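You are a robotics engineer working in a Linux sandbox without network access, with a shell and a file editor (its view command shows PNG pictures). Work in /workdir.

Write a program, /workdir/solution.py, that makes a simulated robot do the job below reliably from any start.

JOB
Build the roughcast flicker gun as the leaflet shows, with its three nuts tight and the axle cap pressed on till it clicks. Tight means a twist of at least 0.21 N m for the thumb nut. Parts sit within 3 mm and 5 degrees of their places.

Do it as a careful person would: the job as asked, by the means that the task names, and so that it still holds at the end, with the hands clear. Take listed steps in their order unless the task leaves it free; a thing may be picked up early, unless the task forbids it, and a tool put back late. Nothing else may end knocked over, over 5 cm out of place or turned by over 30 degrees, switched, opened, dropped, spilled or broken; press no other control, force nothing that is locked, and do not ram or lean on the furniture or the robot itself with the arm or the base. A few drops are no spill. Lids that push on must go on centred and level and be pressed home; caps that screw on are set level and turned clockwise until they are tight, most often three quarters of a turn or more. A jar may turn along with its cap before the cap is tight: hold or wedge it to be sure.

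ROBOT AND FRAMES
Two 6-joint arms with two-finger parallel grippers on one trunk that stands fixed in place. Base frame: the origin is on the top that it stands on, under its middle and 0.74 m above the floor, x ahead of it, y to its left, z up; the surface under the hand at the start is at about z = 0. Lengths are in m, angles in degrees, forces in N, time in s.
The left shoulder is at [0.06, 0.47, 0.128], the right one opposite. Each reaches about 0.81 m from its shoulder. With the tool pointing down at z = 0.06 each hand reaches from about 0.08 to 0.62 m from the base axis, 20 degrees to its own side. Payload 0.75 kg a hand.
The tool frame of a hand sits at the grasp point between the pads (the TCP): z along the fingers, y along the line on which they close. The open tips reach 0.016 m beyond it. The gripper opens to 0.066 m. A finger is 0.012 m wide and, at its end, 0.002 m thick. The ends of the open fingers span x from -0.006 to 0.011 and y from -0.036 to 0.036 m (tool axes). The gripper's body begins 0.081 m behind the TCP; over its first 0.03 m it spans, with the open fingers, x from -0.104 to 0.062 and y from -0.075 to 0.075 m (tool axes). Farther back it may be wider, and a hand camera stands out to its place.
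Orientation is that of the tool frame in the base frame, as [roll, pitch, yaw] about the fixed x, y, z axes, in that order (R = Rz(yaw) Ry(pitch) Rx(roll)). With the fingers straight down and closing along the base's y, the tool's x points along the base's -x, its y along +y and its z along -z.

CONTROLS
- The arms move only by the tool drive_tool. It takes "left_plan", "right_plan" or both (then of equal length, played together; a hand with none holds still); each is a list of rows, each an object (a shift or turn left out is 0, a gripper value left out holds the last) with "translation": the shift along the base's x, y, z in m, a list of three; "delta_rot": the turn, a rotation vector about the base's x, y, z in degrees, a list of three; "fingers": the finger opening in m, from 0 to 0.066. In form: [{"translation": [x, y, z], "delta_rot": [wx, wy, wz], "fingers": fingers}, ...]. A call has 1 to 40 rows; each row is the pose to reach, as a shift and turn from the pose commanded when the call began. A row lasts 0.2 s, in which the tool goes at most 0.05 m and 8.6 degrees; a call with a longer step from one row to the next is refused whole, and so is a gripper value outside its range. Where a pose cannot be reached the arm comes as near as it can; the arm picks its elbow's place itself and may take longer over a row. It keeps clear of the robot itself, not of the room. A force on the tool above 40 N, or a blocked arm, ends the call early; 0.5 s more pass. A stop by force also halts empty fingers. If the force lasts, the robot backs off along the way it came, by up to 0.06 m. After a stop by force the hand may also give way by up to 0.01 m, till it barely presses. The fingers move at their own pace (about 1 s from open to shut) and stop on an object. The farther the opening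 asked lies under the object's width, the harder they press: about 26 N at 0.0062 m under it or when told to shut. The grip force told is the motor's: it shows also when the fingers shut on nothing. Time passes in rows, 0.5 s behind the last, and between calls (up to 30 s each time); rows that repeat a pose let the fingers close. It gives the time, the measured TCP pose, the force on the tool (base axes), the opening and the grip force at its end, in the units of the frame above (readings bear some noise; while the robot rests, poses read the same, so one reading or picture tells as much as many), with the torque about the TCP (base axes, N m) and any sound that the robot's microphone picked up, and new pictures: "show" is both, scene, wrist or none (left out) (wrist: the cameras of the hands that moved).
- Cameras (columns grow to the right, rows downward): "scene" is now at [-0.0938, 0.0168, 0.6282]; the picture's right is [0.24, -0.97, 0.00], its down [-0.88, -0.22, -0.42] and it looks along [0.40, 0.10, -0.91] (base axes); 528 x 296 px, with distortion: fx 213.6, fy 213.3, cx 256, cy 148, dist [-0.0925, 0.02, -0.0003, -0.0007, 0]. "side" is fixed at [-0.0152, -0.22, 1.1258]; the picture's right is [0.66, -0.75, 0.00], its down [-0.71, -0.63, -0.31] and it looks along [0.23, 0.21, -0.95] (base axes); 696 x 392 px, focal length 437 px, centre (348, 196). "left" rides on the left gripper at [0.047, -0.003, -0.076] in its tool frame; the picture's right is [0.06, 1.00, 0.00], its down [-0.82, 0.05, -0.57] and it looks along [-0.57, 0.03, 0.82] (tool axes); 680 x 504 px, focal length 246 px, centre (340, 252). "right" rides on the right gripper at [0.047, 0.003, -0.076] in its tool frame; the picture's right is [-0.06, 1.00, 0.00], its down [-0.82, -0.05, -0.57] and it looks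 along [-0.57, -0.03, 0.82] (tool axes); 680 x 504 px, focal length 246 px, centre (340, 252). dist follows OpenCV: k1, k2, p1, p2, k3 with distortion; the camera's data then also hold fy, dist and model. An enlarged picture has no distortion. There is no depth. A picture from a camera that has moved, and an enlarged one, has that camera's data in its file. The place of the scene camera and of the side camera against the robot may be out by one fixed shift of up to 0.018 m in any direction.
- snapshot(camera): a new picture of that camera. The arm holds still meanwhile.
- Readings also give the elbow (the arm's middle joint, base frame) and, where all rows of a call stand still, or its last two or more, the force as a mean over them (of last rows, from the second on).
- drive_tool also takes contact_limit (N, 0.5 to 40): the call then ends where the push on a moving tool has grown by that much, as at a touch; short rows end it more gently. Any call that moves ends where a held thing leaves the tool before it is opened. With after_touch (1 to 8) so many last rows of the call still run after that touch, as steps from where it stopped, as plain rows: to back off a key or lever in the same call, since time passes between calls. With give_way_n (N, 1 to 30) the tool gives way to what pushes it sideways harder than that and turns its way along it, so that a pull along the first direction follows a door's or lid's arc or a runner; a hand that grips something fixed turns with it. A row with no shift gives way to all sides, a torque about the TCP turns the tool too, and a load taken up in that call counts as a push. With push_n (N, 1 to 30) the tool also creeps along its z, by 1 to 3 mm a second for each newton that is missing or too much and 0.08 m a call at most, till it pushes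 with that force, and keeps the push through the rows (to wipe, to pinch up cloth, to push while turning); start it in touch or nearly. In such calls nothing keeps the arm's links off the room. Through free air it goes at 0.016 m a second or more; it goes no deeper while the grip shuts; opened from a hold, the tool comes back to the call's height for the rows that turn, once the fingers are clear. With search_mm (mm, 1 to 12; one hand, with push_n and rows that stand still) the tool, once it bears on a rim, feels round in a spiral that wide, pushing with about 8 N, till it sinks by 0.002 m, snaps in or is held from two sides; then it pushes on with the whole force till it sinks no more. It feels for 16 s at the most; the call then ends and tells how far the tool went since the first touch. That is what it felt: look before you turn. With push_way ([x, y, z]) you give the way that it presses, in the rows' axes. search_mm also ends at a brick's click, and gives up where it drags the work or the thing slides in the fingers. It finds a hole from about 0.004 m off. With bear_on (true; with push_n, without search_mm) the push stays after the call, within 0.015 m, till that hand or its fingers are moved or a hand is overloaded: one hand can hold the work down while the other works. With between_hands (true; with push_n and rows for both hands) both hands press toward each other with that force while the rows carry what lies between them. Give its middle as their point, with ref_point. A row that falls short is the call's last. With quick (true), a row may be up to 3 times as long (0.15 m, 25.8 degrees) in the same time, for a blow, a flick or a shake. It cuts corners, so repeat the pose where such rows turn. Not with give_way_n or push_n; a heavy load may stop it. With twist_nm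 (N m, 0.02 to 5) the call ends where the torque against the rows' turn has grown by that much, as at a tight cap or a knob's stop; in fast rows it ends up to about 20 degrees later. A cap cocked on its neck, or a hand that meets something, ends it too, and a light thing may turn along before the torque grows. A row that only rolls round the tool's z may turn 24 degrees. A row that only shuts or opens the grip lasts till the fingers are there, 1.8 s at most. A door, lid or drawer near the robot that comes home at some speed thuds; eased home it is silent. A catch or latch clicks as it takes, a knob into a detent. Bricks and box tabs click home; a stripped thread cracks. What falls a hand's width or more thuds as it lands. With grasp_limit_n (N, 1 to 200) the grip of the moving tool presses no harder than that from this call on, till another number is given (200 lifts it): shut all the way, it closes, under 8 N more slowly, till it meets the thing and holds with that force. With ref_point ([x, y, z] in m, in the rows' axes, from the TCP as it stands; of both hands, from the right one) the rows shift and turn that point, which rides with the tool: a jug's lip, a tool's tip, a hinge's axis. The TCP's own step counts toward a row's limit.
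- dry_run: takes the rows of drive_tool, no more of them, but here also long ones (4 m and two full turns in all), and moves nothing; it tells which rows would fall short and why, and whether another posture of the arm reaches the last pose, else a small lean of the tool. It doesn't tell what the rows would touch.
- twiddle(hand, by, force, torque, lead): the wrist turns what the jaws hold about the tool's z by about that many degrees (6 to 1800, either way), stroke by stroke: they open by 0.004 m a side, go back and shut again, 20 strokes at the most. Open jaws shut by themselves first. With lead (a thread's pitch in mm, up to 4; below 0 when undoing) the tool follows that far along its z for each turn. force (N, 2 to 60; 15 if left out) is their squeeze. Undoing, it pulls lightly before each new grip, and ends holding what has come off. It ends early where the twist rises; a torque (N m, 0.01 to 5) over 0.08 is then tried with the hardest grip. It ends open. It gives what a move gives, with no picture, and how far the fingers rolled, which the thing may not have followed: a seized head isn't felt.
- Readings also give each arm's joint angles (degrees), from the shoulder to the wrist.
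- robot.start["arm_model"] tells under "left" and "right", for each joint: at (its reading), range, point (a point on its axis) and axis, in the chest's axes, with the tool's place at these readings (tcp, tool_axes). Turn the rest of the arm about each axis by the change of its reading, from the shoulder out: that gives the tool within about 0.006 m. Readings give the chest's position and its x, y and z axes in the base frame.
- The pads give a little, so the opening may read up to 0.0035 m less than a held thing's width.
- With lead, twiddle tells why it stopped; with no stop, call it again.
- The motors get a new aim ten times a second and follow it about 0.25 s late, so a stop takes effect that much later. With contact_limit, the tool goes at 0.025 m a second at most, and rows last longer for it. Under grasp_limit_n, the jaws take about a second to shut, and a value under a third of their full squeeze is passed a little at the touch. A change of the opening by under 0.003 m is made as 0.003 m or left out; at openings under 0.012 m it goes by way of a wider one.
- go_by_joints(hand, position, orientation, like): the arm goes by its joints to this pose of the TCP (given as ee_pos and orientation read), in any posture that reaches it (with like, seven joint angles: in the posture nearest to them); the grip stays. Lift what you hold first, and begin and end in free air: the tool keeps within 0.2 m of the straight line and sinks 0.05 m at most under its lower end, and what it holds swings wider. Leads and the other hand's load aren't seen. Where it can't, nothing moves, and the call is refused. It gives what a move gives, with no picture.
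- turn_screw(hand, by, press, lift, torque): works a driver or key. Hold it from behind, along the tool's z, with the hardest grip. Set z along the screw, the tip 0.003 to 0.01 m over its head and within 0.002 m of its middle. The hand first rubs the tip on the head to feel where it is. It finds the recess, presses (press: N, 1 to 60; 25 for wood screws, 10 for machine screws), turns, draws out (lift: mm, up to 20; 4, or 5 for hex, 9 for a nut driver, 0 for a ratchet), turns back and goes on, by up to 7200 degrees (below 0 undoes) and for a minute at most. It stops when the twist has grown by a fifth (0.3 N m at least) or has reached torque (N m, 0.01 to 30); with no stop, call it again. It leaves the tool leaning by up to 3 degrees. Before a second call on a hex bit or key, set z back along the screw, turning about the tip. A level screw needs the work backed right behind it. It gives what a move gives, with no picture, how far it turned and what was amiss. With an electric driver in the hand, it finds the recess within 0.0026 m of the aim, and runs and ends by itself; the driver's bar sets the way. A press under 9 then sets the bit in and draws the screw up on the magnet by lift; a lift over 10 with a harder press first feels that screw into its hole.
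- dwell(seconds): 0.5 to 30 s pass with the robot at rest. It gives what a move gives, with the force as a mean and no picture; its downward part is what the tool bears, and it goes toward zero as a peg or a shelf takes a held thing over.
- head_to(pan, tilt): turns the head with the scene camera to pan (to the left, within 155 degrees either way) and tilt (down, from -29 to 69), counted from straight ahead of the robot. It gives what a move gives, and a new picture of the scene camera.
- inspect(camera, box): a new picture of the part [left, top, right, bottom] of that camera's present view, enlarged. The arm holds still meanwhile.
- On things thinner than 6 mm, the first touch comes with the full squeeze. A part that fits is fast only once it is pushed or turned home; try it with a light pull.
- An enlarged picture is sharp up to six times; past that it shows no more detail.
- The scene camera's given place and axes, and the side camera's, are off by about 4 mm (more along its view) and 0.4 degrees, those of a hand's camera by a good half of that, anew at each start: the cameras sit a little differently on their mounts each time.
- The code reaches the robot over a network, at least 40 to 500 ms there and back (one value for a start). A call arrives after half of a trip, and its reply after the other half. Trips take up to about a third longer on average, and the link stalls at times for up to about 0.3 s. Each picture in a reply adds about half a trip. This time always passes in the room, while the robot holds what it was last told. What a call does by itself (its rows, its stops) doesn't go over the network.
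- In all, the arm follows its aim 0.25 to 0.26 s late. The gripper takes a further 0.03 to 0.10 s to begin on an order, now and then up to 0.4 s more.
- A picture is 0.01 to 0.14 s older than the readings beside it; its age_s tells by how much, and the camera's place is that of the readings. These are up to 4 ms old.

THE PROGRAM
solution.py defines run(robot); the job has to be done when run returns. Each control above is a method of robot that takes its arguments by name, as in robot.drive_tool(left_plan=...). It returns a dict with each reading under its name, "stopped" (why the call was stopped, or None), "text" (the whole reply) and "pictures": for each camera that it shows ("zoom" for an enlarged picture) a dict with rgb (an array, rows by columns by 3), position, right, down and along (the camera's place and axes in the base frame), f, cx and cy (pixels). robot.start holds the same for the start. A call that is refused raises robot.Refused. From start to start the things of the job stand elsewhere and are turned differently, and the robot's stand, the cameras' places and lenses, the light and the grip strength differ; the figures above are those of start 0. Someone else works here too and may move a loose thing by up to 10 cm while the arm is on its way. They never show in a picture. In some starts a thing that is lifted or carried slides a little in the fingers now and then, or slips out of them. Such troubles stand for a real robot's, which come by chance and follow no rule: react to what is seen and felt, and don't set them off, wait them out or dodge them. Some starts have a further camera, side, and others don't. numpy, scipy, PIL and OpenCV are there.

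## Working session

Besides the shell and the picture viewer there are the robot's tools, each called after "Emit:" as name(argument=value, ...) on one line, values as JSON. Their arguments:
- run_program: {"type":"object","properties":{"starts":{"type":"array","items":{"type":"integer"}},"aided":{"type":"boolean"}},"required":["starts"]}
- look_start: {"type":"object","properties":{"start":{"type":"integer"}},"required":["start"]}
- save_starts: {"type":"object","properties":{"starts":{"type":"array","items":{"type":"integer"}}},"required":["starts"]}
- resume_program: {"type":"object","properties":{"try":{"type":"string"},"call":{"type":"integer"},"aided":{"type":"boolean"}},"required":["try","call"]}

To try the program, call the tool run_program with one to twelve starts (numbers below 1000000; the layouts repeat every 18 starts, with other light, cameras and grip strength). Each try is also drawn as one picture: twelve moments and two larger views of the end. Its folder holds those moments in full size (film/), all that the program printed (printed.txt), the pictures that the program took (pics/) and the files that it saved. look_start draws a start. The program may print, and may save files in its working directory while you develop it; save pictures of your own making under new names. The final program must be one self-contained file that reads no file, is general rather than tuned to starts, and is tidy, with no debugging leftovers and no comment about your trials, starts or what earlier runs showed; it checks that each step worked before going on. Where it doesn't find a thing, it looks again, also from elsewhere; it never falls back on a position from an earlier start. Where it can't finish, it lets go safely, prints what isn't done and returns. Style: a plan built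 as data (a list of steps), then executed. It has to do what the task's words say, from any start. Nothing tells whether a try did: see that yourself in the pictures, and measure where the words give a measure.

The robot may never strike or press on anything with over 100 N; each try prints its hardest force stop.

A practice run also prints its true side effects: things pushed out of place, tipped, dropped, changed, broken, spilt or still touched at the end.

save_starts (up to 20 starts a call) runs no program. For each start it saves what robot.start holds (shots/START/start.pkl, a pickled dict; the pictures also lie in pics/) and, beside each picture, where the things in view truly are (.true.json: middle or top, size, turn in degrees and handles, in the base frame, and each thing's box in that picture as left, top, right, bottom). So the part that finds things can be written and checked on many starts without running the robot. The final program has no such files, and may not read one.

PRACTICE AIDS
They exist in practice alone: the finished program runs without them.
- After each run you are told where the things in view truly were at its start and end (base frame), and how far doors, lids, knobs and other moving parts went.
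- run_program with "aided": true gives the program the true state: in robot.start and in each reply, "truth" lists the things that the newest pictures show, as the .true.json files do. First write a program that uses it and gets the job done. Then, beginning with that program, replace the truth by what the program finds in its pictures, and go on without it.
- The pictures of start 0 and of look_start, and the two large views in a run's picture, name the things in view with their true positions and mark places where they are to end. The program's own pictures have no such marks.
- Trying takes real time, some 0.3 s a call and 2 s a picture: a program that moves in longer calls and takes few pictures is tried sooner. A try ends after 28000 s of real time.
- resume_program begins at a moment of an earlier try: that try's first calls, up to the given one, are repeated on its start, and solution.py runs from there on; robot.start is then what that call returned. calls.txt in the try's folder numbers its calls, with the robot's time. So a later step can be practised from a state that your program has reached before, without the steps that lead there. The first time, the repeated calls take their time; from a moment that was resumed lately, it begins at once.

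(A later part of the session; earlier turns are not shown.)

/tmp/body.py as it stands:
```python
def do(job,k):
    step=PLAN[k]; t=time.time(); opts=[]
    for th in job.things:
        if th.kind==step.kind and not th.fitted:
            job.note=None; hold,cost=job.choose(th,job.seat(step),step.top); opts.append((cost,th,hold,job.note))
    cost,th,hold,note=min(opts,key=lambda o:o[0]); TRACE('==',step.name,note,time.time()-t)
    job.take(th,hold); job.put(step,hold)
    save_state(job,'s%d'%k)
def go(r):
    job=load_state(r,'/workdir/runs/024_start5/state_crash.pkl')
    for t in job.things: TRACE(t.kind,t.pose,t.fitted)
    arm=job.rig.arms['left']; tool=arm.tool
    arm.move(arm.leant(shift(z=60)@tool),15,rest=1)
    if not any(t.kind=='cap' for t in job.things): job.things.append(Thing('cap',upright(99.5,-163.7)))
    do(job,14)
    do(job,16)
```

```bash
cd /workdir && cat dev/old_job.txt; cat dev/logger.py dev/build.py
```

```text
# ---------------------------------------------------------------- the work

HOVER, LIFT = 24.0, 50.0
GATE = np.array([0.9, 1.0, 0.8, 0.9, -0.9, 1.2])
Step = namedtuple('Step', 'name kind at seat guide top mouths finish wiggle', defaults=['lower', 4])


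class Job:
    def __init__(self, robot):
        self.rig = Rig(robot)
        self.things, self.walls = [], (np.inf, np.inf)
        self.held = {}

    def one(self, kind):
        return next(t for t in self.things if t.kind == kind)

    @property
    def frame(self):
        return self.one('frame')

    def space(self, arm, *ignored):
        return Space(arm, [t for t in self.things if t not in ignored], self.walls)

    def choose(self, thing, seat, top):
        """The best way to take a thing, carry it over the height `top` and lower it toward its seat."""
        spec, rise = GRIPS[thing.kind], top + HOVER - seat[2, 3]
        drops = np.r_[np.arange(0, rise - HOVER, 6), rise - 10, rise + 10]
        open_hand, tight_hand = hand_points(min(spec.width + 26, OPEN)), hand_points(spec.width + 4)
        spaces = {arm: (self.space(arm, thing), self.space(arm)) for arm in self.rig.arms.values()}

        def backings(grip):
            way = unit((0, 0, 1) - (thing.pose @ grip)[:3, 2])
            return [shift(*way * d) for d in (45, 65, 85, 110)]

        @functools.cache
        def take_strain(arm, spot, tilt):
            return strain(arm, raised(thing.pose @ grip_pose(spot, tilt), (0, LIFT)))

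        @functools.cache
        def put_strain(arm, spot, tilt):
            return strain(arm, raised(seat @ grip_pose(spot, tilt), (max(rise - 100, 0), rise + 10)))

        @functools.cache
        def take_room(arm, spot, tilt):
            grip = grip_pose(spot, tilt)
            others, everything = spaces[arm]
            for backing in backings(grip):
                tool = backing @ thing.pose @ grip
                if everything.gap(arm.flaws.solve(tool), open_hand) > 9:
                    way = [thing.pose @ grip + (tool - thing.pose @ grip) * k / 3 for k in range(3)]
                    gap = min(others.gap(q, open_hand) for q in arm.flaws.solve(np.array(way + [shift(z=LIFT) @ way[0]])))
                    return (((20 - gap) / 9) ** 2 if gap > 3 else np.inf), backing
            return np.inf, None

        @functools.cache
        def put_room(arm, spot, tilt):
            reached = np.inf
            for drop, q in zip(drops[::-1], arm.flaws.solve(raised(seat @ grip_pose(spot, tilt), drops[::-1]))):
                if spaces[arm][0].gap(q, tight_hand, 6) < 2.8:
                    break
                reached = drop
            return (reached / 25 if reached <= max(min(rise - HOVER - 20, 75), 0) else np.inf), reached

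        options = []
        for arm, spot, tilt in itertools.product(spaces, spec.spots, spec.tilts):
            first = take_strain(arm, spot, tilt) + ((tilt - spec.best_tilt) / 18) ** 2
            for spin in range(0, 360, spec.symmetry) if first < np.inf else ():
                turned = (*spot[:3], (spot[3] + spin) % 360)
                options.append((first + put_strain(arm, turned, tilt), arm, spot, turned, tilt))
        best, least = None, np.inf
        for cost, arm, spot, turned, tilt in sorted(options, key=lambda o: o[0]):
            if cost >= least:
                break
            if cost + put_room(arm, turned, tilt)[0] < least:
                (a, backing), (b, drop) = take_room(arm, spot, tilt), put_room(arm, turned, tilt)
                if cost + a + b < least:
                    best, least = Hold(arm, grip_pose(spot, tilt), backing, turned[3] - spot[3], drop), cost + a + b
                    self.note = arm.side, spot, turned, tilt, drop, round(cost, 1), round(a, 1), round(b, 1)
        return best, least

    def load(self, arm):
        """The points that ride on an arm's tool."""
        if arm not in self.held:
            return hand_points(arm.width)
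        thing, place = self.held[arm]
        return np.r_[hand_points(arm.width), apply(place, thing.shape.skin[::3])]

    def travel(self, arm, goal, pace=45.0):
        goal = arm.flaws.solve(goal) if goal.ndim == 2 else goal
        thing = self.held.get(arm, [None])[0]
        arm.regain()
        arm.play(self.space(arm, thing).route(arm.goal, goal, self.load(arm)), pace, rest=1)

    def covers(self, arm, thing):
        held, place = self.held.get(arm, (None, None))
        if held:
            held.pose = arm.tool @ place
        return arm.jaws() + [t.body for t in self.things if t is not thing and t.kind not in ('post', 'leaflet')]

    def sight(self, arm, thing, doubt, spot=None, wide=None):
        """Fits a thing in a wide picture of the hand's camera and in one enlarged on it, or on a spot of it."""
        views, covers = [wide or arm.look()], self.covers(arm, thing)
        rough = fit(thing.shape, thing.pose, doubt, views, covers, spot)
        points = thing.shape.hull if spot is None else np.r_[circle(14, -10), circle(14, 8)] + spot
        points = apply(rough.pose if rough.score > 0.45 else thing.pose, points)
        if views[0].shows(points).mean() > 0.3:
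            views.append(arm.look(points))
        if thing.kind == 'hood':
            views.append(self.rig.head_look(points))
        found = max(fit(thing.shape, thing.pose, doubt, views, covers, spot),
                    fit(thing.shape, rough.pose, np.minimum(doubt, 6 * rough.spread + 0.3), views, covers, spot), key=lambda f: f.score)
        TRACE('sight', thing, found, views, covers)
        return found

    def shift_gun(self, old, new):
        """Slides the frame and all that is on it over the table, as some pose on it is seen to have changed."""
        spin = yaw_of(new @ inv(old))
        change = upright(*(new - turn('z', spin) @ old)[:2, 3], 0, spin)
        for other in self.things:
            if other.fitted:
                other.pose = change @ other.pose

    def locate_gun(self, arm):
        thing = next((t for t in self.things if t.kind == 'plate' and t.fitted), self.frame)
        views, covers = [self.rig.head_look(apply(thing.pose, thing.shape.hull))], self.covers(arm, thing)
        found = fit(thing.shape, thing.pose, (3, 3, 0.3, 0.05, 0.05, 2), views, covers)
        TRACE('sight', thing, found, views, covers)
        if found.score > 0.45:
            self.shift_gun(thing.pose, found.pose)

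    def take(self, thing, hold):
        arm, spec = hold.arm, GRIPS[thing.kind]
        for other in self.rig.arms.values():
            if other is not arm and abs(other.goal - self.rig.rest(other.side)).max() > 1:
                self.travel(other, self.rig.rest(other.side))
        arm.grip(min(spec.width + 26, OPEN))
        self.travel(arm, hold.backing @ thing.pose @ hold.grip)
        found = self.sight(arm, thing, (4, 4, 1, 0.5, 0.5, 0.01 if spec.symmetry == 15 else 3))
        thing.pose = found.pose
        tool = thing.pose @ hold.grip
        arm.move(shift(*hold.backing[:3, 3] * 0.4) @ tool, 12)
        arm.move(tool, 8, free=False, rest=1)
        TRACE('at grip', untwist(inv(tool) @ arm.tool))
        arm.grip(0)
        TRACE('shut', arm.width, untwist(inv(tool) @ arm.tool))
        self.held[arm] = thing, inv(arm.tool) @ thing.pose
        arm.move(shift(z=LIFT) @ tool, 12, rest=1)
        self.inspect_held(arm)

    def inspect_held(self, arm, wide=None):
        thing, place = self.held[arm]
        self.covers(arm, thing)
        found = self.sight(arm, thing, (1.5, 1.5, 1.5, 2, 2, GRIPS[thing.kind].play), wide=wide)
        self.held[arm] = thing, inv(arm.tool) @ found.pose
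        TRACE('in hand', arm.width, untwist(inv(place) @ self.held[arm][1]))

    def seat(self, step, spin=0.0):
        """Where a part is to end. What goes on the shaft follows the shaft."""
        if step.guide != 'shaft':
            return upright(*apply(self.frame.pose, (*step.at, step.top))[:2], step.seat, yaw_of(self.frame.pose) + spin)
        top = self.one('shaft').pose @ shift(z=SHAFT_TOP - BASE_TOP)
        skew = wrap(yaw_of(top) - yaw_of(self.frame.pose), 90)
        return upright(*top[:2, 3], step.seat, yaw_of(self.frame.pose) + skew + spin)

    def carry(self, arm, pose):
        """The tool's pose that brings what it holds to a pose."""
        return pose @ inv(self.held[arm][1])

    def part(self, arm):
        return arm.tool @ self.held[arm][1]

    def find_guide(self, arm, step, hover):
        """Looks at the held part, and at the tip that it is to go over from a place where nothing hides that."""
        thing, place = self.held[arm]
        if step.guide is None:
            self.locate_gun(arm)
            self.travel(arm, hover)
            return self.inspect_held(arm)
        if step.guide == 'shaft':
            guide, spot, doubt = self.one('shaft'), (0, 0, SHAFT_TOP - BASE_TOP), (1.5, 1.5, 0.5, 0.3, 0.3, 6)
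        elif step.guide == 'frame':
            guide, spot, doubt = self.frame, (*step.at, step.mouths[0]), (2, 2, 0.5, 0.1, 0.1, 1)
        else:
            guide = Thing('tip', self.frame.pose @ shift(*step.at, step.top - ROD_TOP))
            spot, doubt = (0, 0, ROD_TOP), (1.5, 1.5, 0.5, 0.01, 0.01, 0.01)
        ring = apply(guide.pose, np.r_[circle(10, 0, n=8), circle(7, -12, n=8)] + spot)
        space, load, lens = self.space(arm, thing), self.load(arm), self.rig.robot.start['pictures'][arm.side]
        options = []
        for radius, angle in itertools.product((0, 20, 35, 50, 70, 100), range(0, 360, 30)):
            tool = shift(*polar(radius, angle)) @ hover
            view = as_view(lens, tool @ arm.flaws.mount)
            seen = view.shows(ring, 25)
            for shape, pose in arm.jaws(tool) + [(thing.shape, tool @ place)]:
                seen &= ~shape.hides(apply(inv(pose), view.pose[:3, 3]), apply(inv(pose), ring))
            options.append((strain(arm, [tool]) + radius / 25 - 12 * seen.mean(), tool))
        for cost, tool in sorted(options, key=lambda o: o[0]):
            if space.gap(arm.flaws.solve(tool), load) > 10:
                break
        self.travel(arm, tool)
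        wide = arm.look()
        self.inspect_held(arm, wide)
        found = self.sight(arm, guide, doubt, spot, wide)
        if guide.kind == 'shaft':
            guide.pose = found.pose
        else:
            self.shift_gun(guide.pose @ shift(*spot), found.pose @ shift(*spot))

    def enter(self, arm, mouth, wiggle, free=True):
        """Lowers the held part through a mouth; where it meets the rim, it wiggles, then comes again."""
        def at(z):
            return arm.flaws.solve(self.carry(arm, shift(z=z) @ mouth))

        def inside():
            TRACE('peck', untwist(inv(mouth) @ self.part(arm)), arm.force)
            return (self.part(arm) - mouth)[2, 3] < -3.5

        for _ in range(3):
            arm.play([at(13) - GATE] * free + [at(13), at(9), at(5)], free=free)
            TRACE('above', untwist(inv(mouth) @ self.part(arm)))
            arm.play([at(1), at(-3), at(-6)], free=False)
            if inside():
                return True
            arm.play([at(-7) + (0, 0, 0, 0, 0, wiggle * s) for s in (1, -1, 1, -1, 0)], free=False)
            if inside():
                return True
            arm.play([at(4), at(14)], free=False)
        return False

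    def put(self, step, hold):
        arm = hold.arm
        thing = self.held[arm][0]
        for _ in range(3):
            self.find_guide(arm, step, self.carry(arm, shift(z=step.top + HOVER - step.seat) @ self.seat(step, hold.spin)))
            seat = self.seat(step, hold.spin)
            arm.move(self.carry(arm, shift(z=step.top + 12 - step.seat) @ seat), 15)
            if all(self.enter(arm, shift(z=mouth - step.seat) @ seat, step.wiggle, k == 0) for k, mouth in enumerate(step.mouths)):
                break
            arm.move(self.carry(arm, shift(z=step.top + HOVER - step.seat) @ seat), 10, free=False)
        else:
            raise Trouble('the %s does not go on' % step.name)
        getattr(self, step.finish)(step, hold, seat)
        thing.fitted = True
        tool = arm.tool
        back = shift(*-tool[:3, 2] * 10) @ tool
        arm.move(arm.leant(shift(z=max(AXLE_TOP + 25 - back[2, 3], 30)) @ back), 15, rest=1)
        thing.pose = self.sight(arm, thing, (1, 1, 2, 0.5, 0.5, 4)).pose

    def release(self, arm, pose):
        thing = self.held.pop(arm)[0]
        arm.grip(GRIPS[thing.kind].width + 12)
        thing.pose = pose

    def lower(self, step, hold, seat):
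        """Lets the part down as far as there is room for the hand; it slides the rest of the way."""
        reply = hold.arm.move(self.carry(hold.arm, shift(z=hold.drop - 1) @ seat), 5, free=False, contact_limit=12)
        TRACE('down', untwist(inv(seat) @ self.part(hold.arm)), hold.arm.force, reply['stopped'])
        self.release(hold.arm, seat)

    def point(self, step, hold, seat):
        """Turns the crank, and the shaft with it, to where the leaflet has it."""
        arm, wanted = hold.arm, upright(*seat[:3, 3], yaw_of(self.frame.pose))
        arm.move(self.carry(arm, shift(z=5) @ wanted), 4, free=False)
        self.inspect_held(arm)
        self.lower(step, hold, wanted)

    def press(self, step, hold, seat):
        """Pushes the cap down, harder and harder, till it clicks."""
        arm, self.rig.heard = hold.arm, ''
        for depth in range(0, 60, 5):
            reply = arm.play([arm.flaws.solve(self.carry(arm, shift(z=-depth) @ seat))], 3, free=False)
            TRACE('press', depth, untwist(inv(seat) @ self.part(arm)), arm.force, self.rig.heard)
            if 'click' in self.rig.heard or reply['stopped']:
                break
        arm.move(self.carry(arm, seat), 8, free=False)
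        self.release(arm, seat)

    def regrip(self, arm, nut, roll):
        """Takes a nut on its rod anew, with the wrist's axis through it and as upright as the reach allows."""
        def posture():
            middle = apply(nut.pose, (0, 0, 9))
            heading = np.degrees(np.arctan2(*(middle - SHOULDER[arm.side])[1::-1]))
            tool = arm.leant(shift(*middle) @ pointing(heading) @ shift(z=-9.5), 9.5)
            return np.r_[arm.flaws.solve(tool @ shift(z=(tilt_of(tool) - 180) / 5))[:5], roll]

        self.covers(arm, nut)
        del self.held[arm]
        arm.play([arm.goal], fingers=50, rest=1, free=False)
        arm.play([arm.goal - GATE], free=False)
        arm.regain()
        arm.roll(roll - GATE[5] - arm.goal[5])
        nut.pose = upright(*nut.pose[:3, 3], yaw_of(nut.pose))
        found = self.sight(arm, nut, (1.5, 1.5, 1.5, 0.2, 0.2, 7))
        self.shift_gun(shift(*nut.pose[:3, 3]), shift(*found.pose[:3, 3]))
        nut.pose = found.pose
        arm.play([posture() - GATE, posture()], rest=1, free=False)
        TRACE('regrip', arm.q - posture(), arm.q, untwist(inv(arm.tool) @ nut.pose)[:3], 180 - tilt_of(arm.tool))
        arm.grip(0)
        self.held[arm] = nut, inv(arm.tool) @ nut.pose

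    def screw(self, step, hold, seat):
        """Runs a nut down with whole strokes of the wrist, then tightens it by small steps."""
        arm, idle = hold.arm, []
        nut = self.held[arm][0]
        arm.play([arm.flaws.solve(self.carry(arm, shift(z=5) @ seat))], 4, free=False)
        for _ in range(14):
            self.regrip(arm, nut, -165)
            near = nut.pose[2, 3] < step.seat + 2 * PITCH
            reply = arm.roll(165 - arm.goal[5], 8.5 if near else 23.5, twist_nm=0.15)
            TRACE('stroke', arm.q[5], arm.torque, arm.width, arm.force, reply['stopped'])
            if not reply['stopped']:
                idle.append(arm.torque)
            elif near:
                self.regrip(arm, nut, -35)
                for _ in range(20):
                    arm.roll(4)
                    TRACE('tighten', arm.q[5], arm.torque, arm.width, arm.force)
                    if arm.torque > np.median(idle) + TIGHT:
                        return self.release(arm, self.part(arm))
        raise Trouble('a nut does not get tight')


TIGHT = 0.3
AXLE, ON_SHAFT = (0, 0), ('shaft', AXLE_TOP, [SHAFT_TOP])
PLAN = [
    Step('square shaft', 'shaft', AXLE, 4, 'frame', AXLE_TOP, [AXLE_TOP]),
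    Step('first wheel', 'wheel', AXLE, 7, *ON_SHAFT),
    Step('first spacer', 'spacer', AXLE, 25, *ON_SHAFT),
    Step('second wheel', 'wheel', AXLE, 37, *ON_SHAFT),
    Step('second spacer', 'spacer', AXLE, 55, *ON_SHAFT),
    Step('third wheel', 'wheel', AXLE, 67, *ON_SHAFT),
    Step('third spacer', 'spacer', AXLE, 85, *ON_SHAFT),
    Step('fourth wheel', 'wheel', AXLE, 97, *ON_SHAFT),
    Step('handle', 'handle', ROD_A, 4, 'frame', ROD_TOP, [ROD_TOP]),
    Step('flicker bar', 'bar', PIN_D, 4, 'frame', PIN_TOP + 20, [PIN_TOP]),
    Step('hood', 'hood', AXLE, 4, None, AXLE_TOP, [ROD_TOP], wiggle=1.2),
    Step('upper plate', 'plate', AXLE, 117, None, AXLE_TOP, [SHAFT_TOP, ROD_TOP], wiggle=2),
    Step('first nut', 'nut', ROD_A, 121, 'tip', ROD_TOP, [ROD_TOP], 'screw'),
    Step('second nut', 'nut', ROD_B, 121, 'tip', ROD_TOP, [ROD_TOP], 'screw'),
    Step('third nut', 'nut', ROD_C, 121, 'tip', ROD_TOP, [ROD_TOP], 'screw'),
    Step('crank', 'crank', AXLE, 143, *ON_SHAFT, 'point'),
    Step('axle cap', 'cap', AXLE, 160, 'tip', AXLE_TOP, [AXLE_TOP], 'press'),
]
import pickle,time,traceback,os
np.set_printoptions(precision=2,suppress=True,linewidth=200)
class Logged:
    def __init__(s,r): s._r=r; s.start=r.start; s.Refused=r.Refused; s.log=[]; s.tag=''; s.last=r.start
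    def __getattr__(s,n):
        if n.startswith('_'): raise AttributeError(n)
        def f(**kw):
            t=time.time(); r=getattr(s._r,n)(**kw); s.log.append((n,s.tag,kw,{k:v for k,v in r.items() if k!='pictures'},time.time()-t))
            if 'time_s' in r: s.last=r
            return r
        return f
    def save(s): pickle.dump(({k:v for k,v in s.start.items() if k!='pictures'},s.log),open('log.pkl','wb'))
DEV={'n':0,'base':0}
OUT=open('trace.txt','w')
def fmt(a):
    if isinstance(a,(float,np.floating)): return '%.2f'%a
    if isinstance(a,np.ndarray) and a.shape==(4,4): return '<%.1f %.1f %.1f y%.1f t%.1f>'%(*a[:3,3],yaw_of(a),tilt_of(a))
    if isinstance(a,tuple): return '('+' '.join(fmt(x) for x in a)+')'
    return str(a)
def TRACE(what,*a):
    r=DEV['r']; head='%d %.0fs'%(len(r.log)+DEV['base'],r.last['time_s'])
    if what=='sight':
        thing,found,views,covers=a; DEV['n']+=1
        os.makedirs('sights',exist_ok=True)
        names={id(v):k for k,v in SHAPES.items()}; names.update({id(FINGERS[0]):'f0',id(FINGERS[1]):'f1'})
        pickle.dump(dict(kind=thing.kind,guess=thing.pose,pose=found.pose,views=[(cv2.imencode('.png',v.rgb)[1],v.pose,v.f,v.cx,v.cy) for v in views],covers=[(names[id(s)],T) for s,T in covers]),open('sights/%03d.pkl'%DEV['n'],'wb'))
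        print(head,'sight#%d'%DEV['n'],thing.kind,fmt(found.pose),'d',untwist(inv(thing.pose)@found.pose).round(1),'sc %.2f seen %.2f'%(found.score,found.seen),'sp',found.spread[:3],file=OUT,flush=True)
    else: print(head,what,*[fmt(x) for x in a],file=OUT,flush=True)
def save_state(job,name):
    r=DEV['r']; rig=job.rig; call=len(r.log)+DEV['base']
    d=dict(call=call,head=rig.head_flaw,lens=rig.lens,walls=job.walls,things=[{k:v for k,v in t.__dict__.items() if k!='shape'} for t in job.things],
        arms={s:dict({k:v for k,v in a.__dict__.items() if k not in('rig','flaws')},values=a.flaws.values) for s,a in rig.arms.items()},
        held={a.side:(job.things.index(t),p) for a,(t,p) in job.held.items()},start={'pictures':r.start['pictures']},extra=DEV.get('extra'),
        job={k:v for k,v in job.__dict__.items() if k not in('rig','things','walls','held')})
    pickle.dump(d,open('state_%s.pkl'%name,'wb')); TRACE('STATE',name,call)
def load_state(r,path):
    d=pickle.load(open(path,'rb')); DEV['base']=d['call']; DEV['extra']=d['extra']
    now=r.start; r.start=dict(now,pictures=d['start']['pictures'])
    job=Job.__new__(Job); job.__dict__.update(d['job']); rig=job.rig=Rig.__new__(Rig); rig.robot=r; rig.heard=''; rig.lens=d['lens']; rig.head_flaw=d['head']; rig.arms={}
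    for s,v in d['arms'].items():
        a=Arm.__new__(Arm); a.flaws=Flaws(s,v.pop('values')); a.__dict__.update(v); a.rig=rig; rig.arms[s]=a
        if 'lag' in a.__dict__: del a.lag; a.friction,a.lost=FRICTION.copy(),True
    job.walls=d['walls']; job.things=[]
    for v in d['things']: t=Thing(v['kind'],v['pose']); t.__dict__.update(v); t.fitted=t.fitted or v.get('seat') is not None; job.things.append(t)
    job.held={rig.arms[s]:(job.things[i],p) for s,(i,p) in d['held'].items()}
    if 'time_s' not in r.last: r.last=dict(time_s=0)
    DEV['job']=job
    return job
def run(robot):
    r=DEV['r']=Logged(robot); t=time.time()
    try: go(r)
    except Exception as e:
        print(repr(e)); traceback.print_exc(file=OUT)
        if 'job' in DEV: save_state(DEV['job'],'crash')
    finally: r.save(); OUT.flush(); print('wall %.0f cpu %.0f calls %d'%(time.time()-t,time.process_time(),len(r.log)))
# python3 dev/build.py body.py : library + dev logger + test body -> solution.py
import sys,glob
src='\n\n'.join(open(f).read().rstrip('\n')+'\n' for f in sorted(glob.glob('/workdir/src/*.py')))
if len(sys.argv)>1:
    src+='\n\n'+open('/workdir/dev/logger.py').read()+'\n'+open(sys.argv[1]).read()
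open('/workdir/solution.py','w').write(src)
compile(src,'solution.py','exec')
```

```bash
cd /workdir && ls . dev runs 2>/dev/null | head -100; cat dev/steps.py dev/dry.py dev/sets.py dev/show.py dev/look.py; cat /tmp/t2.py /tmp/t5.py
```

```text
.:
dev
pics
runs
shots
solution.py
src
start0

dev:
base0.py
build.py
dims.py
dry.py
logger.py
look.py
meas.py
mont.py
old_job.txt
ortho.py
reg004.pkl
reg5.py
sets.py
show.py
steps.py
truth.py
views2.pkl

runs:
002_start2
003_start2
004_start2
005_start2
006_start2
007_start2
008_start0
008_start2
008_start5
008_start9
009_start5
010_start5
011_start5
012_start5
013_start5
014_start5
015_start5
016_start5
017_start5
018_start5
019_start5
020_start5
021_start5
022_start5
023_start5
024_start5
025_start5
026_start18
026_start19
026_start20
026_start21
026_start22
026_start23
026_start24
026_start25
026_start26
027_start18
027_start19
027_start20
027_start21
027_start22
027_start24
027_start26
027_start27
027_start28
027_start29
027_start30
027_start31
028_start32
028_start33
028_start34
028_start35
def do(job,k):
    step=PLAN[k]; t=time.time(); opts=[]
    for th in job.things:
        if th.kind==step.kind and not th.fitted:
            job.note=None; hold,cost=job.choose(th,job.seat(step),step.top); opts.append((cost,th,hold,job.note))
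    cost,th,hold,note=min(opts,key=lambda o:o[0]); TRACE('==',step.name,note,time.time()-t)
    job.take(th,hold); job.put(step,hold)
    save_state(job,'s%d'%k)
# kinematic stand-in for the robot: planning only
exec(open('/workdir/dev/look.py').read())
exec(open('/workdir/dev/logger.py').read().replace("OUT=open('trace.txt','w')","OUT=sys.stdout").replace('def TRACE','def TRACE0'))
class Fake:
    start={}; last={'time_s':0}; log=[]
def offline(path):
    r=Fake(); job=load_state(r,path); return job
def dry():
    def play(self,path,*a,**k):
        for q in path:
            if np.isnan(q).any(): raise Trouble('unreachable')
        self.q=self.goal=q; return {'stopped':None}
    def grip(self,width,**k): self.width=width if width>0 else GRIPS[DEV['kind']].width-1
    Arm.play=play; Arm.regain=lambda s:None; Arm.grip=grip; Arm.look=lambda s,p=None:None
    Job.sight=lambda s,arm,thing,*a,**k: Fit(thing.pose,1,1,1,np.zeros(6))
# the 18 calibrated overviews (starts 18..35)
exec(open('/workdir/dev/dry.py').read())
exec(open('/workdir/dev/truth.py').read())
def folder(st): return sorted(os.path.dirname(p) for p in glob.glob('/workdir/runs/*_start%d/state_cal.pkl'%st))[-1]
def scene(st):
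    d=pickle.load(open(folder(st)+'/state_cal.pkl','rb')); e=d['extra']; job=Fake(); job.rig=Fake(); job.rig.arms={}
    for side,v in d['arms'].items():
        a=job.rig.arms[side]=Arm.__new__(Arm); a.flaws=Flaws(side,v.pop('values')); a.__dict__.update(v)
    o=View(np.ascontiguousarray(cv2.imread(folder(st)+'/overview.png')[...,::-1]),*e['o'])
    return job,o,e['truth']
# python3 dev/show.py run cols scale n[:view] ... : overlays of logged sights -> /tmp/m.png
exec(open('/workdir/dev/look.py').read())
ims=[]
for a in sys.argv[4:]:
    n,*k=a.split(':'); d=sight(sys.argv[1],int(n))
    for v in ([d['views'][int(k[0])]] if k else d['views']):
        ims.append(overlay(v,[(d['shape'],d['pose'])],d['covers'],gap=9)); cv2.putText(ims[-1],a,(5,25),0,0.8,(255,255,0),2)
sheet(ims,int(sys.argv[2]),scale=float(sys.argv[3]))
# dev helpers: load sources, start-2 views, overlays
import sys,glob,pickle,time
sys.path.insert(0,'/workdir/dev')
for f in sorted(glob.glob('/workdir/src/*.py')): exec(compile(open(f).read(),f,'exec'))
from mont import mont
np.set_printoptions(precision=2,suppress=True,linewidth=200)
def gam(im,g=0.7): return (255*(im/255.)**g).astype(np.uint8)
def overlay(view,things,covers=(),g=0.7,crop=False,gap=5,out=None):
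    im=gam(view.rgb,g).copy(); allp=[]
    k=1
    for sh,T in things:
        P,D=view.contour(sh,T,list(covers)+[t for t in things if t[1] is not T],gap)
        if len(P): allp.append(view.project(apply(T,P)))
    if crop and allp:
        a=np.concatenate(allp); x0,y0=np.maximum(a.min(0)-25,0).astype(int); x1,y1=(a.max(0)+25).astype(int)
        im=im[y0:y1,x0:x1]; k=min(680/im.shape[1],504/im.shape[0]); im=cv2.resize(im,None,fx=k,fy=k,interpolation=cv2.INTER_CUBIC)
        allp=[(p-(x0,y0)+.5)*k-.5 for p in allp]
    cols=[(0,255,0),(255,0,255),(0,255,255),(255,255,0),(255,60,60)]
    for i,p in enumerate(allp):
        for u in p: cv2.circle(im,(int(u[0]*16),int(u[1]*16)),13,cols[i%5],-1,cv2.LINE_AA,4)
    return im
def old_views():
    V=pickle.load(open('/workdir/dev/views2.pkl','rb')); o={}
    for k,v in V.items():
        T=np.eye(4); T[:3,:3]=v['R']; T[:3,3]=v['t']*1000
        o[k]=View(v['rgb'],T,v['f'],v['cx'],v['cy']); o[k].src=v
    return o
def rect(v,T,half,res,grid=10,g=0.6):
    n=int(2*half/res); a=(np.arange(n)+.5)*res-half
    P=apply(T,np.stack(list(np.meshgrid(a,-a))+[np.zeros((n,n))],-1))
    uv=v.project(P).astype(np.float32)
    im=gam(cv2.remap(v.rgb,uv[...,0],uv[...,1],cv2.INTER_CUBIC),g)
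    if grid:
        gg=im.copy()
        for s in np.arange(-int(half/grid),int(half/grid)+1):
            i=int((s*grid+half)/res); col=(255,0,0) if s==0 else (0,255,0)
            cv2.line(gg,(i,0),(i,n),col); cv2.line(gg,(0,i),(n,i),col)
        im=cv2.addWeighted(im,0.7,gg,0.3,0)
    return im
def TRACE(*a): pass
def sight(run,n):
    d=pickle.load(open(glob.glob('/workdir/runs/%s*/sights/%03d.pkl'%(run,n))[0],'rb'))
    S=dict(SHAPES,f0=FINGERS[0],f1=FINGERS[1])
    d['views']=[View(cv2.imdecode(b,1),*r) for b,*r in d['views']]; d['covers']=[(S[k],T) for k,T in d['covers']]; d['shape']=SHAPES[d['kind']]
    return d
def sheet(ims,cols=2,out='/tmp/m.png',scale=1):
    ims=[cv2.copyMakeBorder(cv2.resize(i,None,fx=min(680/i.shape[1],504/i.shape[0]),fy=min(680/i.shape[1],504/i.shape[0])),0,504,0,680,0)[:504,:680] for i in ims]
    while len(ims)%cols: ims.append(0*ims[0])
    m=np.vstack([np.hstack(ims[i:i+cols]) for i in range(0,len(ims),cols)])
    cv2.imwrite(out,cv2.resize(m,None,fx=scale,fy=scale,interpolation=cv2.INTER_AREA)[...,::-1])
exec(open('/workdir/dev/sets.py').read())
TABLE=(-60, 760), (-580, 830)
from collections import defaultdict
LOG=defaultdict(list)
def TRACE(w,kind,*f):
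    if f: LOG[kind].append('%d:'%st+','.join('%.0f/%.0f'%(x[1]*100,x[2]*100) for x in sorted(f,key=lambda x:-x[1]-x[2])[LOOKS[kind].count-1:LOOKS[kind].count+1]))
for st in map(int,sys.argv[1:]):
    job,o,ts=scene(st); tr=seeded(ts); things=[Thing('post',np.eye(4))]; rob=[(STAND,shift(*p[:2])) for p in SHOULDER.values()]
    t=time.time(); survey(o,things,rob); out=[]
    for kind,look in LOOKS.items():
        mine=[u for u in things if u.kind==kind]; true=[u for u in tr if u.kind==kind]
        if len(mine)<look.count: out.append('missing %d %s'%(look.count-len(mine),kind))
        for u in true:
            m=min(mine,key=lambda m:norm((m.pose-u.pose)[:3,3]),default=None)
            if m is None or norm((m.pose-u.pose)[:3,3])>9 or (kind in GRIPS or kind=='frame') and kind not in('spacer','handle','bar','nut') and abs(wrap(yaw_of(m.pose)-yaw_of(u.pose),90))>4: out.append('off %s %s %s'%(kind,fmt(u.pose),m and fmt(m.pose)))
    print(st,'%.0fs'%(time.time()-t),out,flush=True)
    pickle.dump([(u.kind,u.pose) for u in things],open('/tmp/things%d.pkl'%st,'wb'))
for k,v in LOG.items(): print(k,*v)
exec(open('/workdir/dev/sets.py').read())
AXLE, ON_SHAFT = (0, 0), ('shaft', AXLE_TOP, [SHAFT_TOP])
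P=[Step('shaft','mount','shaft',AXLE,4,'frame',AXLE_TOP)]+[Step(k,'mount',k,AXLE,z,*ON_SHAFT) for k,z in zip(['wheel','spacer']*4,(7,25,37,55,67,85,97))]+[
Step('handle','m','handle',ROD_A,4,'frame',ROD_TOP),Step('bar','m','bar',PIN_D,4,'frame',PIN_TOP+20),Step('hood','m','hood',AXLE,4,None,AXLE_TOP),Step('plate','m','plate',AXLE,117,None,AXLE_TOP)]+[
Step('nut','m','nut',a,129,'rod',ROD_TOP) for a in (ROD_A,ROD_B,ROD_C)]+[Step('crank','m','crank',AXLE,143,*ON_SHAFT),Step('cap','m','cap',AXLE,160,'axle',AXLE_TOP)]
for st in map(int,sys.argv[1:]):
    job,o,ts=scene(st); arms=list(job.rig.arms.values())
    t=tints(o); g=np.median(np.diff(t)[110:560,:,0],0); d=np.convolve(g[:380],np.repeat((-.1,.1),10),'valid')
    b=Bench(arms,[Thing(*x) for x in pickle.load(open('/tmp/things%d.pkl'%st,'rb'))],(760,830-d.argmax()+10)); out=[]; t0=time.time()
    early=b.choose(b.all('loose','crank')[0],upright(200,0),10)
    for step in P:
        hs=[h for h in (b.choose(t,b.seat(step),step.top) for t in b.all('loose',step.kind)) if h]
        if not hs:
            out.append('NONE:%s'%step.kind); 
            for t in b.all('loose',step.kind)[:1]: b.things.remove(t)
            t=Thing(step.kind,b.seat(step)); t.state='fitted'; b.things.append(t); continue
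        h=min(hs,key=lambda h:h.cost); h.thing.pose=b.seat(step,h.spin); h.thing.state='fitted'
        out.append('%s%s%.1f'%(step.kind[:2],h.arm.side[0].upper(),h.cost))
    print(st,'%.0fs'%(time.time()-t0),*out,'early',early and round(early.cost,1),flush=True)
```

View /workdir/start0/pics/000_scene.png

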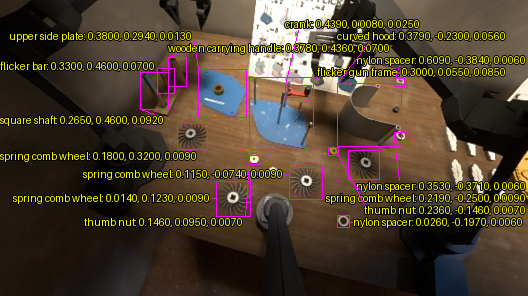

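```bash
cd /workdir && ls runs/025_start5 runs/016_start5 | head -60; cut -c1-170 runs/025_start5/trace.txt | head -90
```

```text
runs/016_start5:
calls.txt
film
film.png
log.pkl
pics
printed.txt
sights
solution.py
state_s10.pkl
state_s11.pkl
state_s2.pkl
state_s3.pkl
state_s4.pkl
state_s5.pkl
state_s6.pkl
state_s7.pkl
state_s8.pkl
state_s9.pkl
trace.txt

runs/025_start5:
calls.txt
film
film.png
log.pkl
pics
printed.txt
sights
solution.py
state_s14.pkl
state_s16.pkl
trace.txt
556 928s frame <353.9 41.5 0.3 y-85.1 t0.0> True
556 928s shaft <352.8 41.5 3.2 y177.5 t0.2> True
556 928s wheel <354.1 41.2 8.1 y-84.5 t0.3> True
556 928s spacer <353.6 42.4 85.6 y-71.3 t0.2> True
556 928s wheel <353.8 41.6 37.4 y-85.4 t0.3> True
556 928s spacer <353.4 41.6 56.0 y-118.0 t0.2> True
556 928s wheel <354.5 41.0 67.6 y-85.4 t0.2> True
556 928s spacer <353.5 40.6 25.8 y-22.5 t0.3> True
556 928s wheel <353.0 41.8 97.2 y-93.6 t0.1> True
556 928s bar <371.0 -15.4 4.7 y-159.8 t0.2> True
556 928s handle <421.8 132.2 4.7 y-175.4 t0.1> True
556 928s hood <353.4 41.2 3.2 y-84.2 t0.2> True
556 928s plate <354.7 41.3 117.3 y-85.1 t0.1> True
556 928s crank <496.9 53.8 0.0 y-88.0 t0.0> False
556 928s nut <422.0 134.8 121.6 y-65.4 t0.1> True
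556 928s nut <428.4 26.3 121.9 y-91.4 t0.6> True
556 928s cap <102.1 -154.6 0.0 y0.0 t0.0> False
556 928s nut <96.9 -2.2 0.0 y0.0 t0.0> False
556 928s rack <380.0 460.0 0.0 y-90.0 t0.0> False
556 928s leaflet <536.1 -4.7 0.0 y0.0 t0.0> False
556 928s post <0.0 0.0 0.0 y0.0 t0.0> False
557 930s == third nut (right (0 0 3 345) (0 0 3 135) -10 0.00 0.70 0.10 0.00) 0.78
563 943s sight#1 nut <97.3 -1.9 0.4 y2.2 t0.2> d [ 0.3  0.3  0.4 -0.2 -0.1  2.2] sc 0.71 seen 1.00 sp [0.04 0.03 0.14]
565 947s at grip [-0.3  -0.35 -0.47 -0.05 -0.01  0.19]
566 948s shut 27.00 [-0.47 -1.26  0.54  0.2   0.08 -0.2 ]
569 950s sight#2 nut <96.9 -2.0 50.8 y2.3 t0.9> d [-0.5 -1.1  0.   0.8  0.2  0.2] sc 0.69 seen 0.99 sp [0.02 0.02 0.07]
569 950s in hand 27.00 [-0.55 -1.19 -0.18  0.76  0.26  0.15]
572 955s sight#3 nut <319.7 -63.1 162.0 y64.8 t0.3> d [-0.  -0.  -0.  -0.1  0.1 -0. ] sc 0.74 seen 1.00 sp [0.02 0.02 0.07]
572 955s in hand 27.00 [-0.04 -0.01 -0.02 -0.13  0.15 -0.01]
573 955s sight#4 tip <290.2 -47.2 0.1 y-85.1 t0.0> d [ 2.9  2.5 -0.1 -0.  -0.  -0. ] sc 0.76 seen 0.85 sp [0.08 0.02 0.28]
575 959s above [-0.4   0.85 10.4   0.04 -0.6   0.01]
576 961s peck [ 0.22  0.85  0.3   0.01 -0.7   0.04] [3.5 6.3 1.2]
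577 963s peck [ 0.    0.77 -3.5   0.03 -0.62  0.31] [3.8 6.3 1. ]
583 969s sight#5 nut <289.8 -46.9 128.3 y64.9 t0.2> d [-0.2 -0.4 -3.4 -0.2 -0.   0. ] sc 0.76 seen 0.96 sp [0.06 0.04 0.09]
584 972s regrip [ 0.06  0.01 -0.25 -0.25  0.16  0.05] [  61.91   26.21   68.37   -2.48   87.01 -164.95] [-0.52 -0.34 19.71] 0.26
586 977s stroke 164.48 0.09 27.00 [3.4 3.3 5.3] None
591 983s sight#6 nut <289.6 -46.8 127.4 y95.6 t0.2> d [ 0.1  0.2  0.4 -0.2 -0.   0.1] sc 0.78 seen 0.96 sp [0.03 0.04 0.09]
592 986s regrip [ 0.17 -0.1  -0.11 -0.33 -0.14  0.22] [  62.05   26.11   68.66   -2.55   86.54 -164.78] [-0.92  0.49 19.95] 0.48
594 991s stroke 164.64 0.05 25.50 [0.6 1.  3. ] None
599 997s sight#7 nut <289.6 -47.0 126.0 y122.6 t0.2> d [-0.5 -0.1 -0.5 -0.2  0.1 -3.5] sc 0.76 seen 0.95 sp [0.02 0.04 0.09]
600 999s regrip [ 0.04 -0.2   0.23  0.01 -0.28  0.07] [  61.91   26.     69.3    -2.22   86.13 -164.93] [ 0.05  0.41 19.  ] 0.25
602 1004s stroke 164.37 0.07 24.90 [-1.1 -2.2 -0.6] None
607 1010s sight#8 nut <289.5 -46.6 124.9 y158.5 t0.2> d [-0.3 -0.3  0.1 -0.1  0.1  5.3] sc 0.78 seen 0.96 sp [0.03 0.04 0.09]
608 1012s regrip [ 0.03  0.12 -0.34 -0.04  0.19 -0.02] [  61.93   26.41   68.79   -2.26   86.44 -165.02] [-0.66  0.33 19.28] 0.05
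610 1017s stroke 164.48 0.11 26.10 [2.6 3.  0. ] None
615 1024s sight#9 nut <289.6 -46.7 124.0 y-167.4 t0.2> d [-0.2 -0.1  0.1 -0.   0.2  3.5] sc 0.76 seen 0.96 sp [0.04 0.02 0.09]
616 1027s regrip [ 0.   -0.15  0.37 -0.06  0.05 -0.15] [  61.89   26.15   69.66   -2.29   86.14 -165.15] [ 1.73 -0.61 17.78] 0.29
618 1032s stroke 164.73 0.11 26.70 [-0.6 -2.4  1.8] None
623 1038s sight#10 nut <289.4 -46.7 122.7 y-137.7 t0.2> d [-0.  -0.1  0.   0.1  0.1 -0.5] sc 0.80 seen 0.91 sp [0.04 0.02 0.09]
624 1040s regrip [ 0.07 -0.18  0.25  0.03 -0.22  0.04] [  61.96   26.13   69.75   -2.19   85.63 -164.96] [ 0.4   0.62 18.74] 0.16
626 1051s stroke 164.44 0.13 24.90 [1.9 2.7 6.3] None
631 1057s sight#11 nut <289.4 -46.5 121.6 y-109.0 t0.2> d [-0.4 -0.1  0.2  0.2  0.1 -1.6] sc 0.77 seen 0.90 sp [0.03 0.03 0.09]
632 1059s regrip [-0.08 -0.29  0.21  0.19 -0.23 -0.3 ] [  61.83   26.08   69.85   -2.03   85.42 -165.3 ] [ 0.03  0.08 19.85] 0.37
634 1070s stroke -22.70 -0.26 24.90 [-1.4 -1.8 -2.1] stopped in row 18 (right hand): the torque grew by the amount asked; the commanded pose is now the measured one
640 1074s sight#12 nut <289.6 -46.9 121.0 y93.2 t0.2> d [  1.2  -0.1   0.2   0.1   0.2 -15.8] sc 0.78 seen 0.87 sp [0.05 0.02 0.08]
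641 1076s regrip [-0.23 -0.34  0.35  0.21 -0.39 -0.09] [ 61.63  25.99  70.15  -2.01  85.14 -35.09] [-0.63  0.97 19.58] 0.44
643 1078s tighten -31.34 0.13 25.80 [-0.4 -1.   2.3]
644 1079s tighten -27.01 0.09 25.20 [-2.2 -4.3  1. ]
645 1080s tighten -23.44 0.26 24.90 [ 0.2 -2.7  3. ]
646 1081s tighten -19.61 0.28 24.90 [-0.1 -3.2  4. ]
647 1082s tighten -15.49 0.32 24.90 [-0.3 -3.2  3.5]
648 1082s tighten -11.90 0.33 24.90 [ 0.6 -0.6  3. ]
649 1083s tighten -7.82 0.38 24.90 [ 0.8 -0.3  3.1]
650 1084s tighten -3.78 0.32 24.90 [-0.1 -0.1  3.3]
651 1085s tighten 0.22 0.40 24.90 [-0.1 -0.8  3.3]
655 1088s sight#13 nut <289.5 -46.7 120.9 y70.9 t0.7> d [-0.   0.3  0.1  0.2  0.3 12.8] sc 0.79 seen 0.89 sp [0.05 0.02 0.13]
655 1088s STATE s14 655
655 1088s == axle cap (left (0 0 3 270) (0 0 3 30) 20 0.00 1.30 0.00 0.00) 0.22
660 1101s sight#14 cap <105.9 -153.3 0.8 y-0.0 t0.1> d [ 3.8  1.3  0.8 -0.  -0.1 -0. ] sc 0.73 seen 1.00 sp [0.02 0.09 0.13]
662 1104s at grip [ 0.13 -0.84  0.49  0.07 -0.16  0.2 ]
663 1106s shut 18.60 [-0.78 -0.75  0.93 -0.03 -0.07  0.21]
666 1108s sight#15 cap <104.6 -153.9 54.3 y0.4 t0.4> d [-0.8 -0.1  0.2  0.1 -0.  -0. ] sc 0.79 seen 0.90 sp [0.02 0.07 0.06]
666 1108s in hand 18.60 [-0.77 -0.04 -0.03  0.13 -0.01 -0.  ]
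669 1113s sight#16 cap <358.5 41.4 193.2 y35.5 t0.2> d [0.  0.1 0.1 0.1 0.1 0. ] sc 0.75 seen 0.91 sp [0.02 0.07 0.07]
669 1113s in hand 18.60 [-0.    0.07  0.05  0.09  0.06 -0.  ]
670 1113s sight#17 tip <356.1 39.0 31.8 y-85.1 t0.0> d [ 1.  -1.4 -0.3  0.   0.  -0. ] sc 0.45 seen 0.50 sp [0.3  0.15 0.44]
672 1116s above [-1.03 -0.86  3.53  0.15 -0.01 -0.38]
673 1118s peck [ 0.35 -0.2  -7.87  0.05 -0.01 -0.24] [ 0.6 -1.4  7.6]
674 1119s press 0 [ 0.35 -0.3   1.03 -0.25  0.02 -0.24] [ 0.5 -0.6  9.1] 
675 1120s press 5 [ 0.31 -0.41  0.93 -0.75 -0.04 -0.19] [-1.1  1.3 11.7] 
676 1121s press 10 [ 0.26 -0.01  0.23 -1.04  0.08 -0.12] [-2.8  3.9 13.7] snap
677 1122s press 15 [ 0.22 -0.15  0.13 -1.64  0.04 -0.07] [-4.5  5.1 16.5] snap
678 1123s press 20 [ 0.25 -0.46  0.04 -2.14  0.08 -0.05] [-5.4  7.8 21.9] snap
679 1124s press 25 [ 0.17 -1.26 -1.25 -2.54  0.11 -0.04] [-5.8  7.9 22.1] snap
680 1126s press 30 [-0.03 -3.73 -4.03 -3.14  0.15  0.07] [-4.1  6.6 20.8] snap
681 1127s press 35 [-0.06 -4.05 -4.12 -3.44  0.18  0.08] [-6.4  7.9 27.8] snap
682 1128s press 40 [ 0.04 -4.53 -4.51 -4.04  0.13  0.13] [-6.2  8.6 30.6] snap
683 1129s press 45 [ 0.01 -4.85 -4.5  -4.34  0.16  0.04] [-9.1 11.9 36.1] snap
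684 1130s press 50 [-0.02 -5.06 -4.38 -4.52  0.35  0.17] [-0.4  0.5  0.2] snap
689 1134s sight#18 cap <356.4 38.8 160.5 y31.2 t0.1> d [ 0.2 -0.4  0.5 -0.   0.1 -3.7] sc 0.74 seen 1.00 sp [0.02 0.09 0.12]
```

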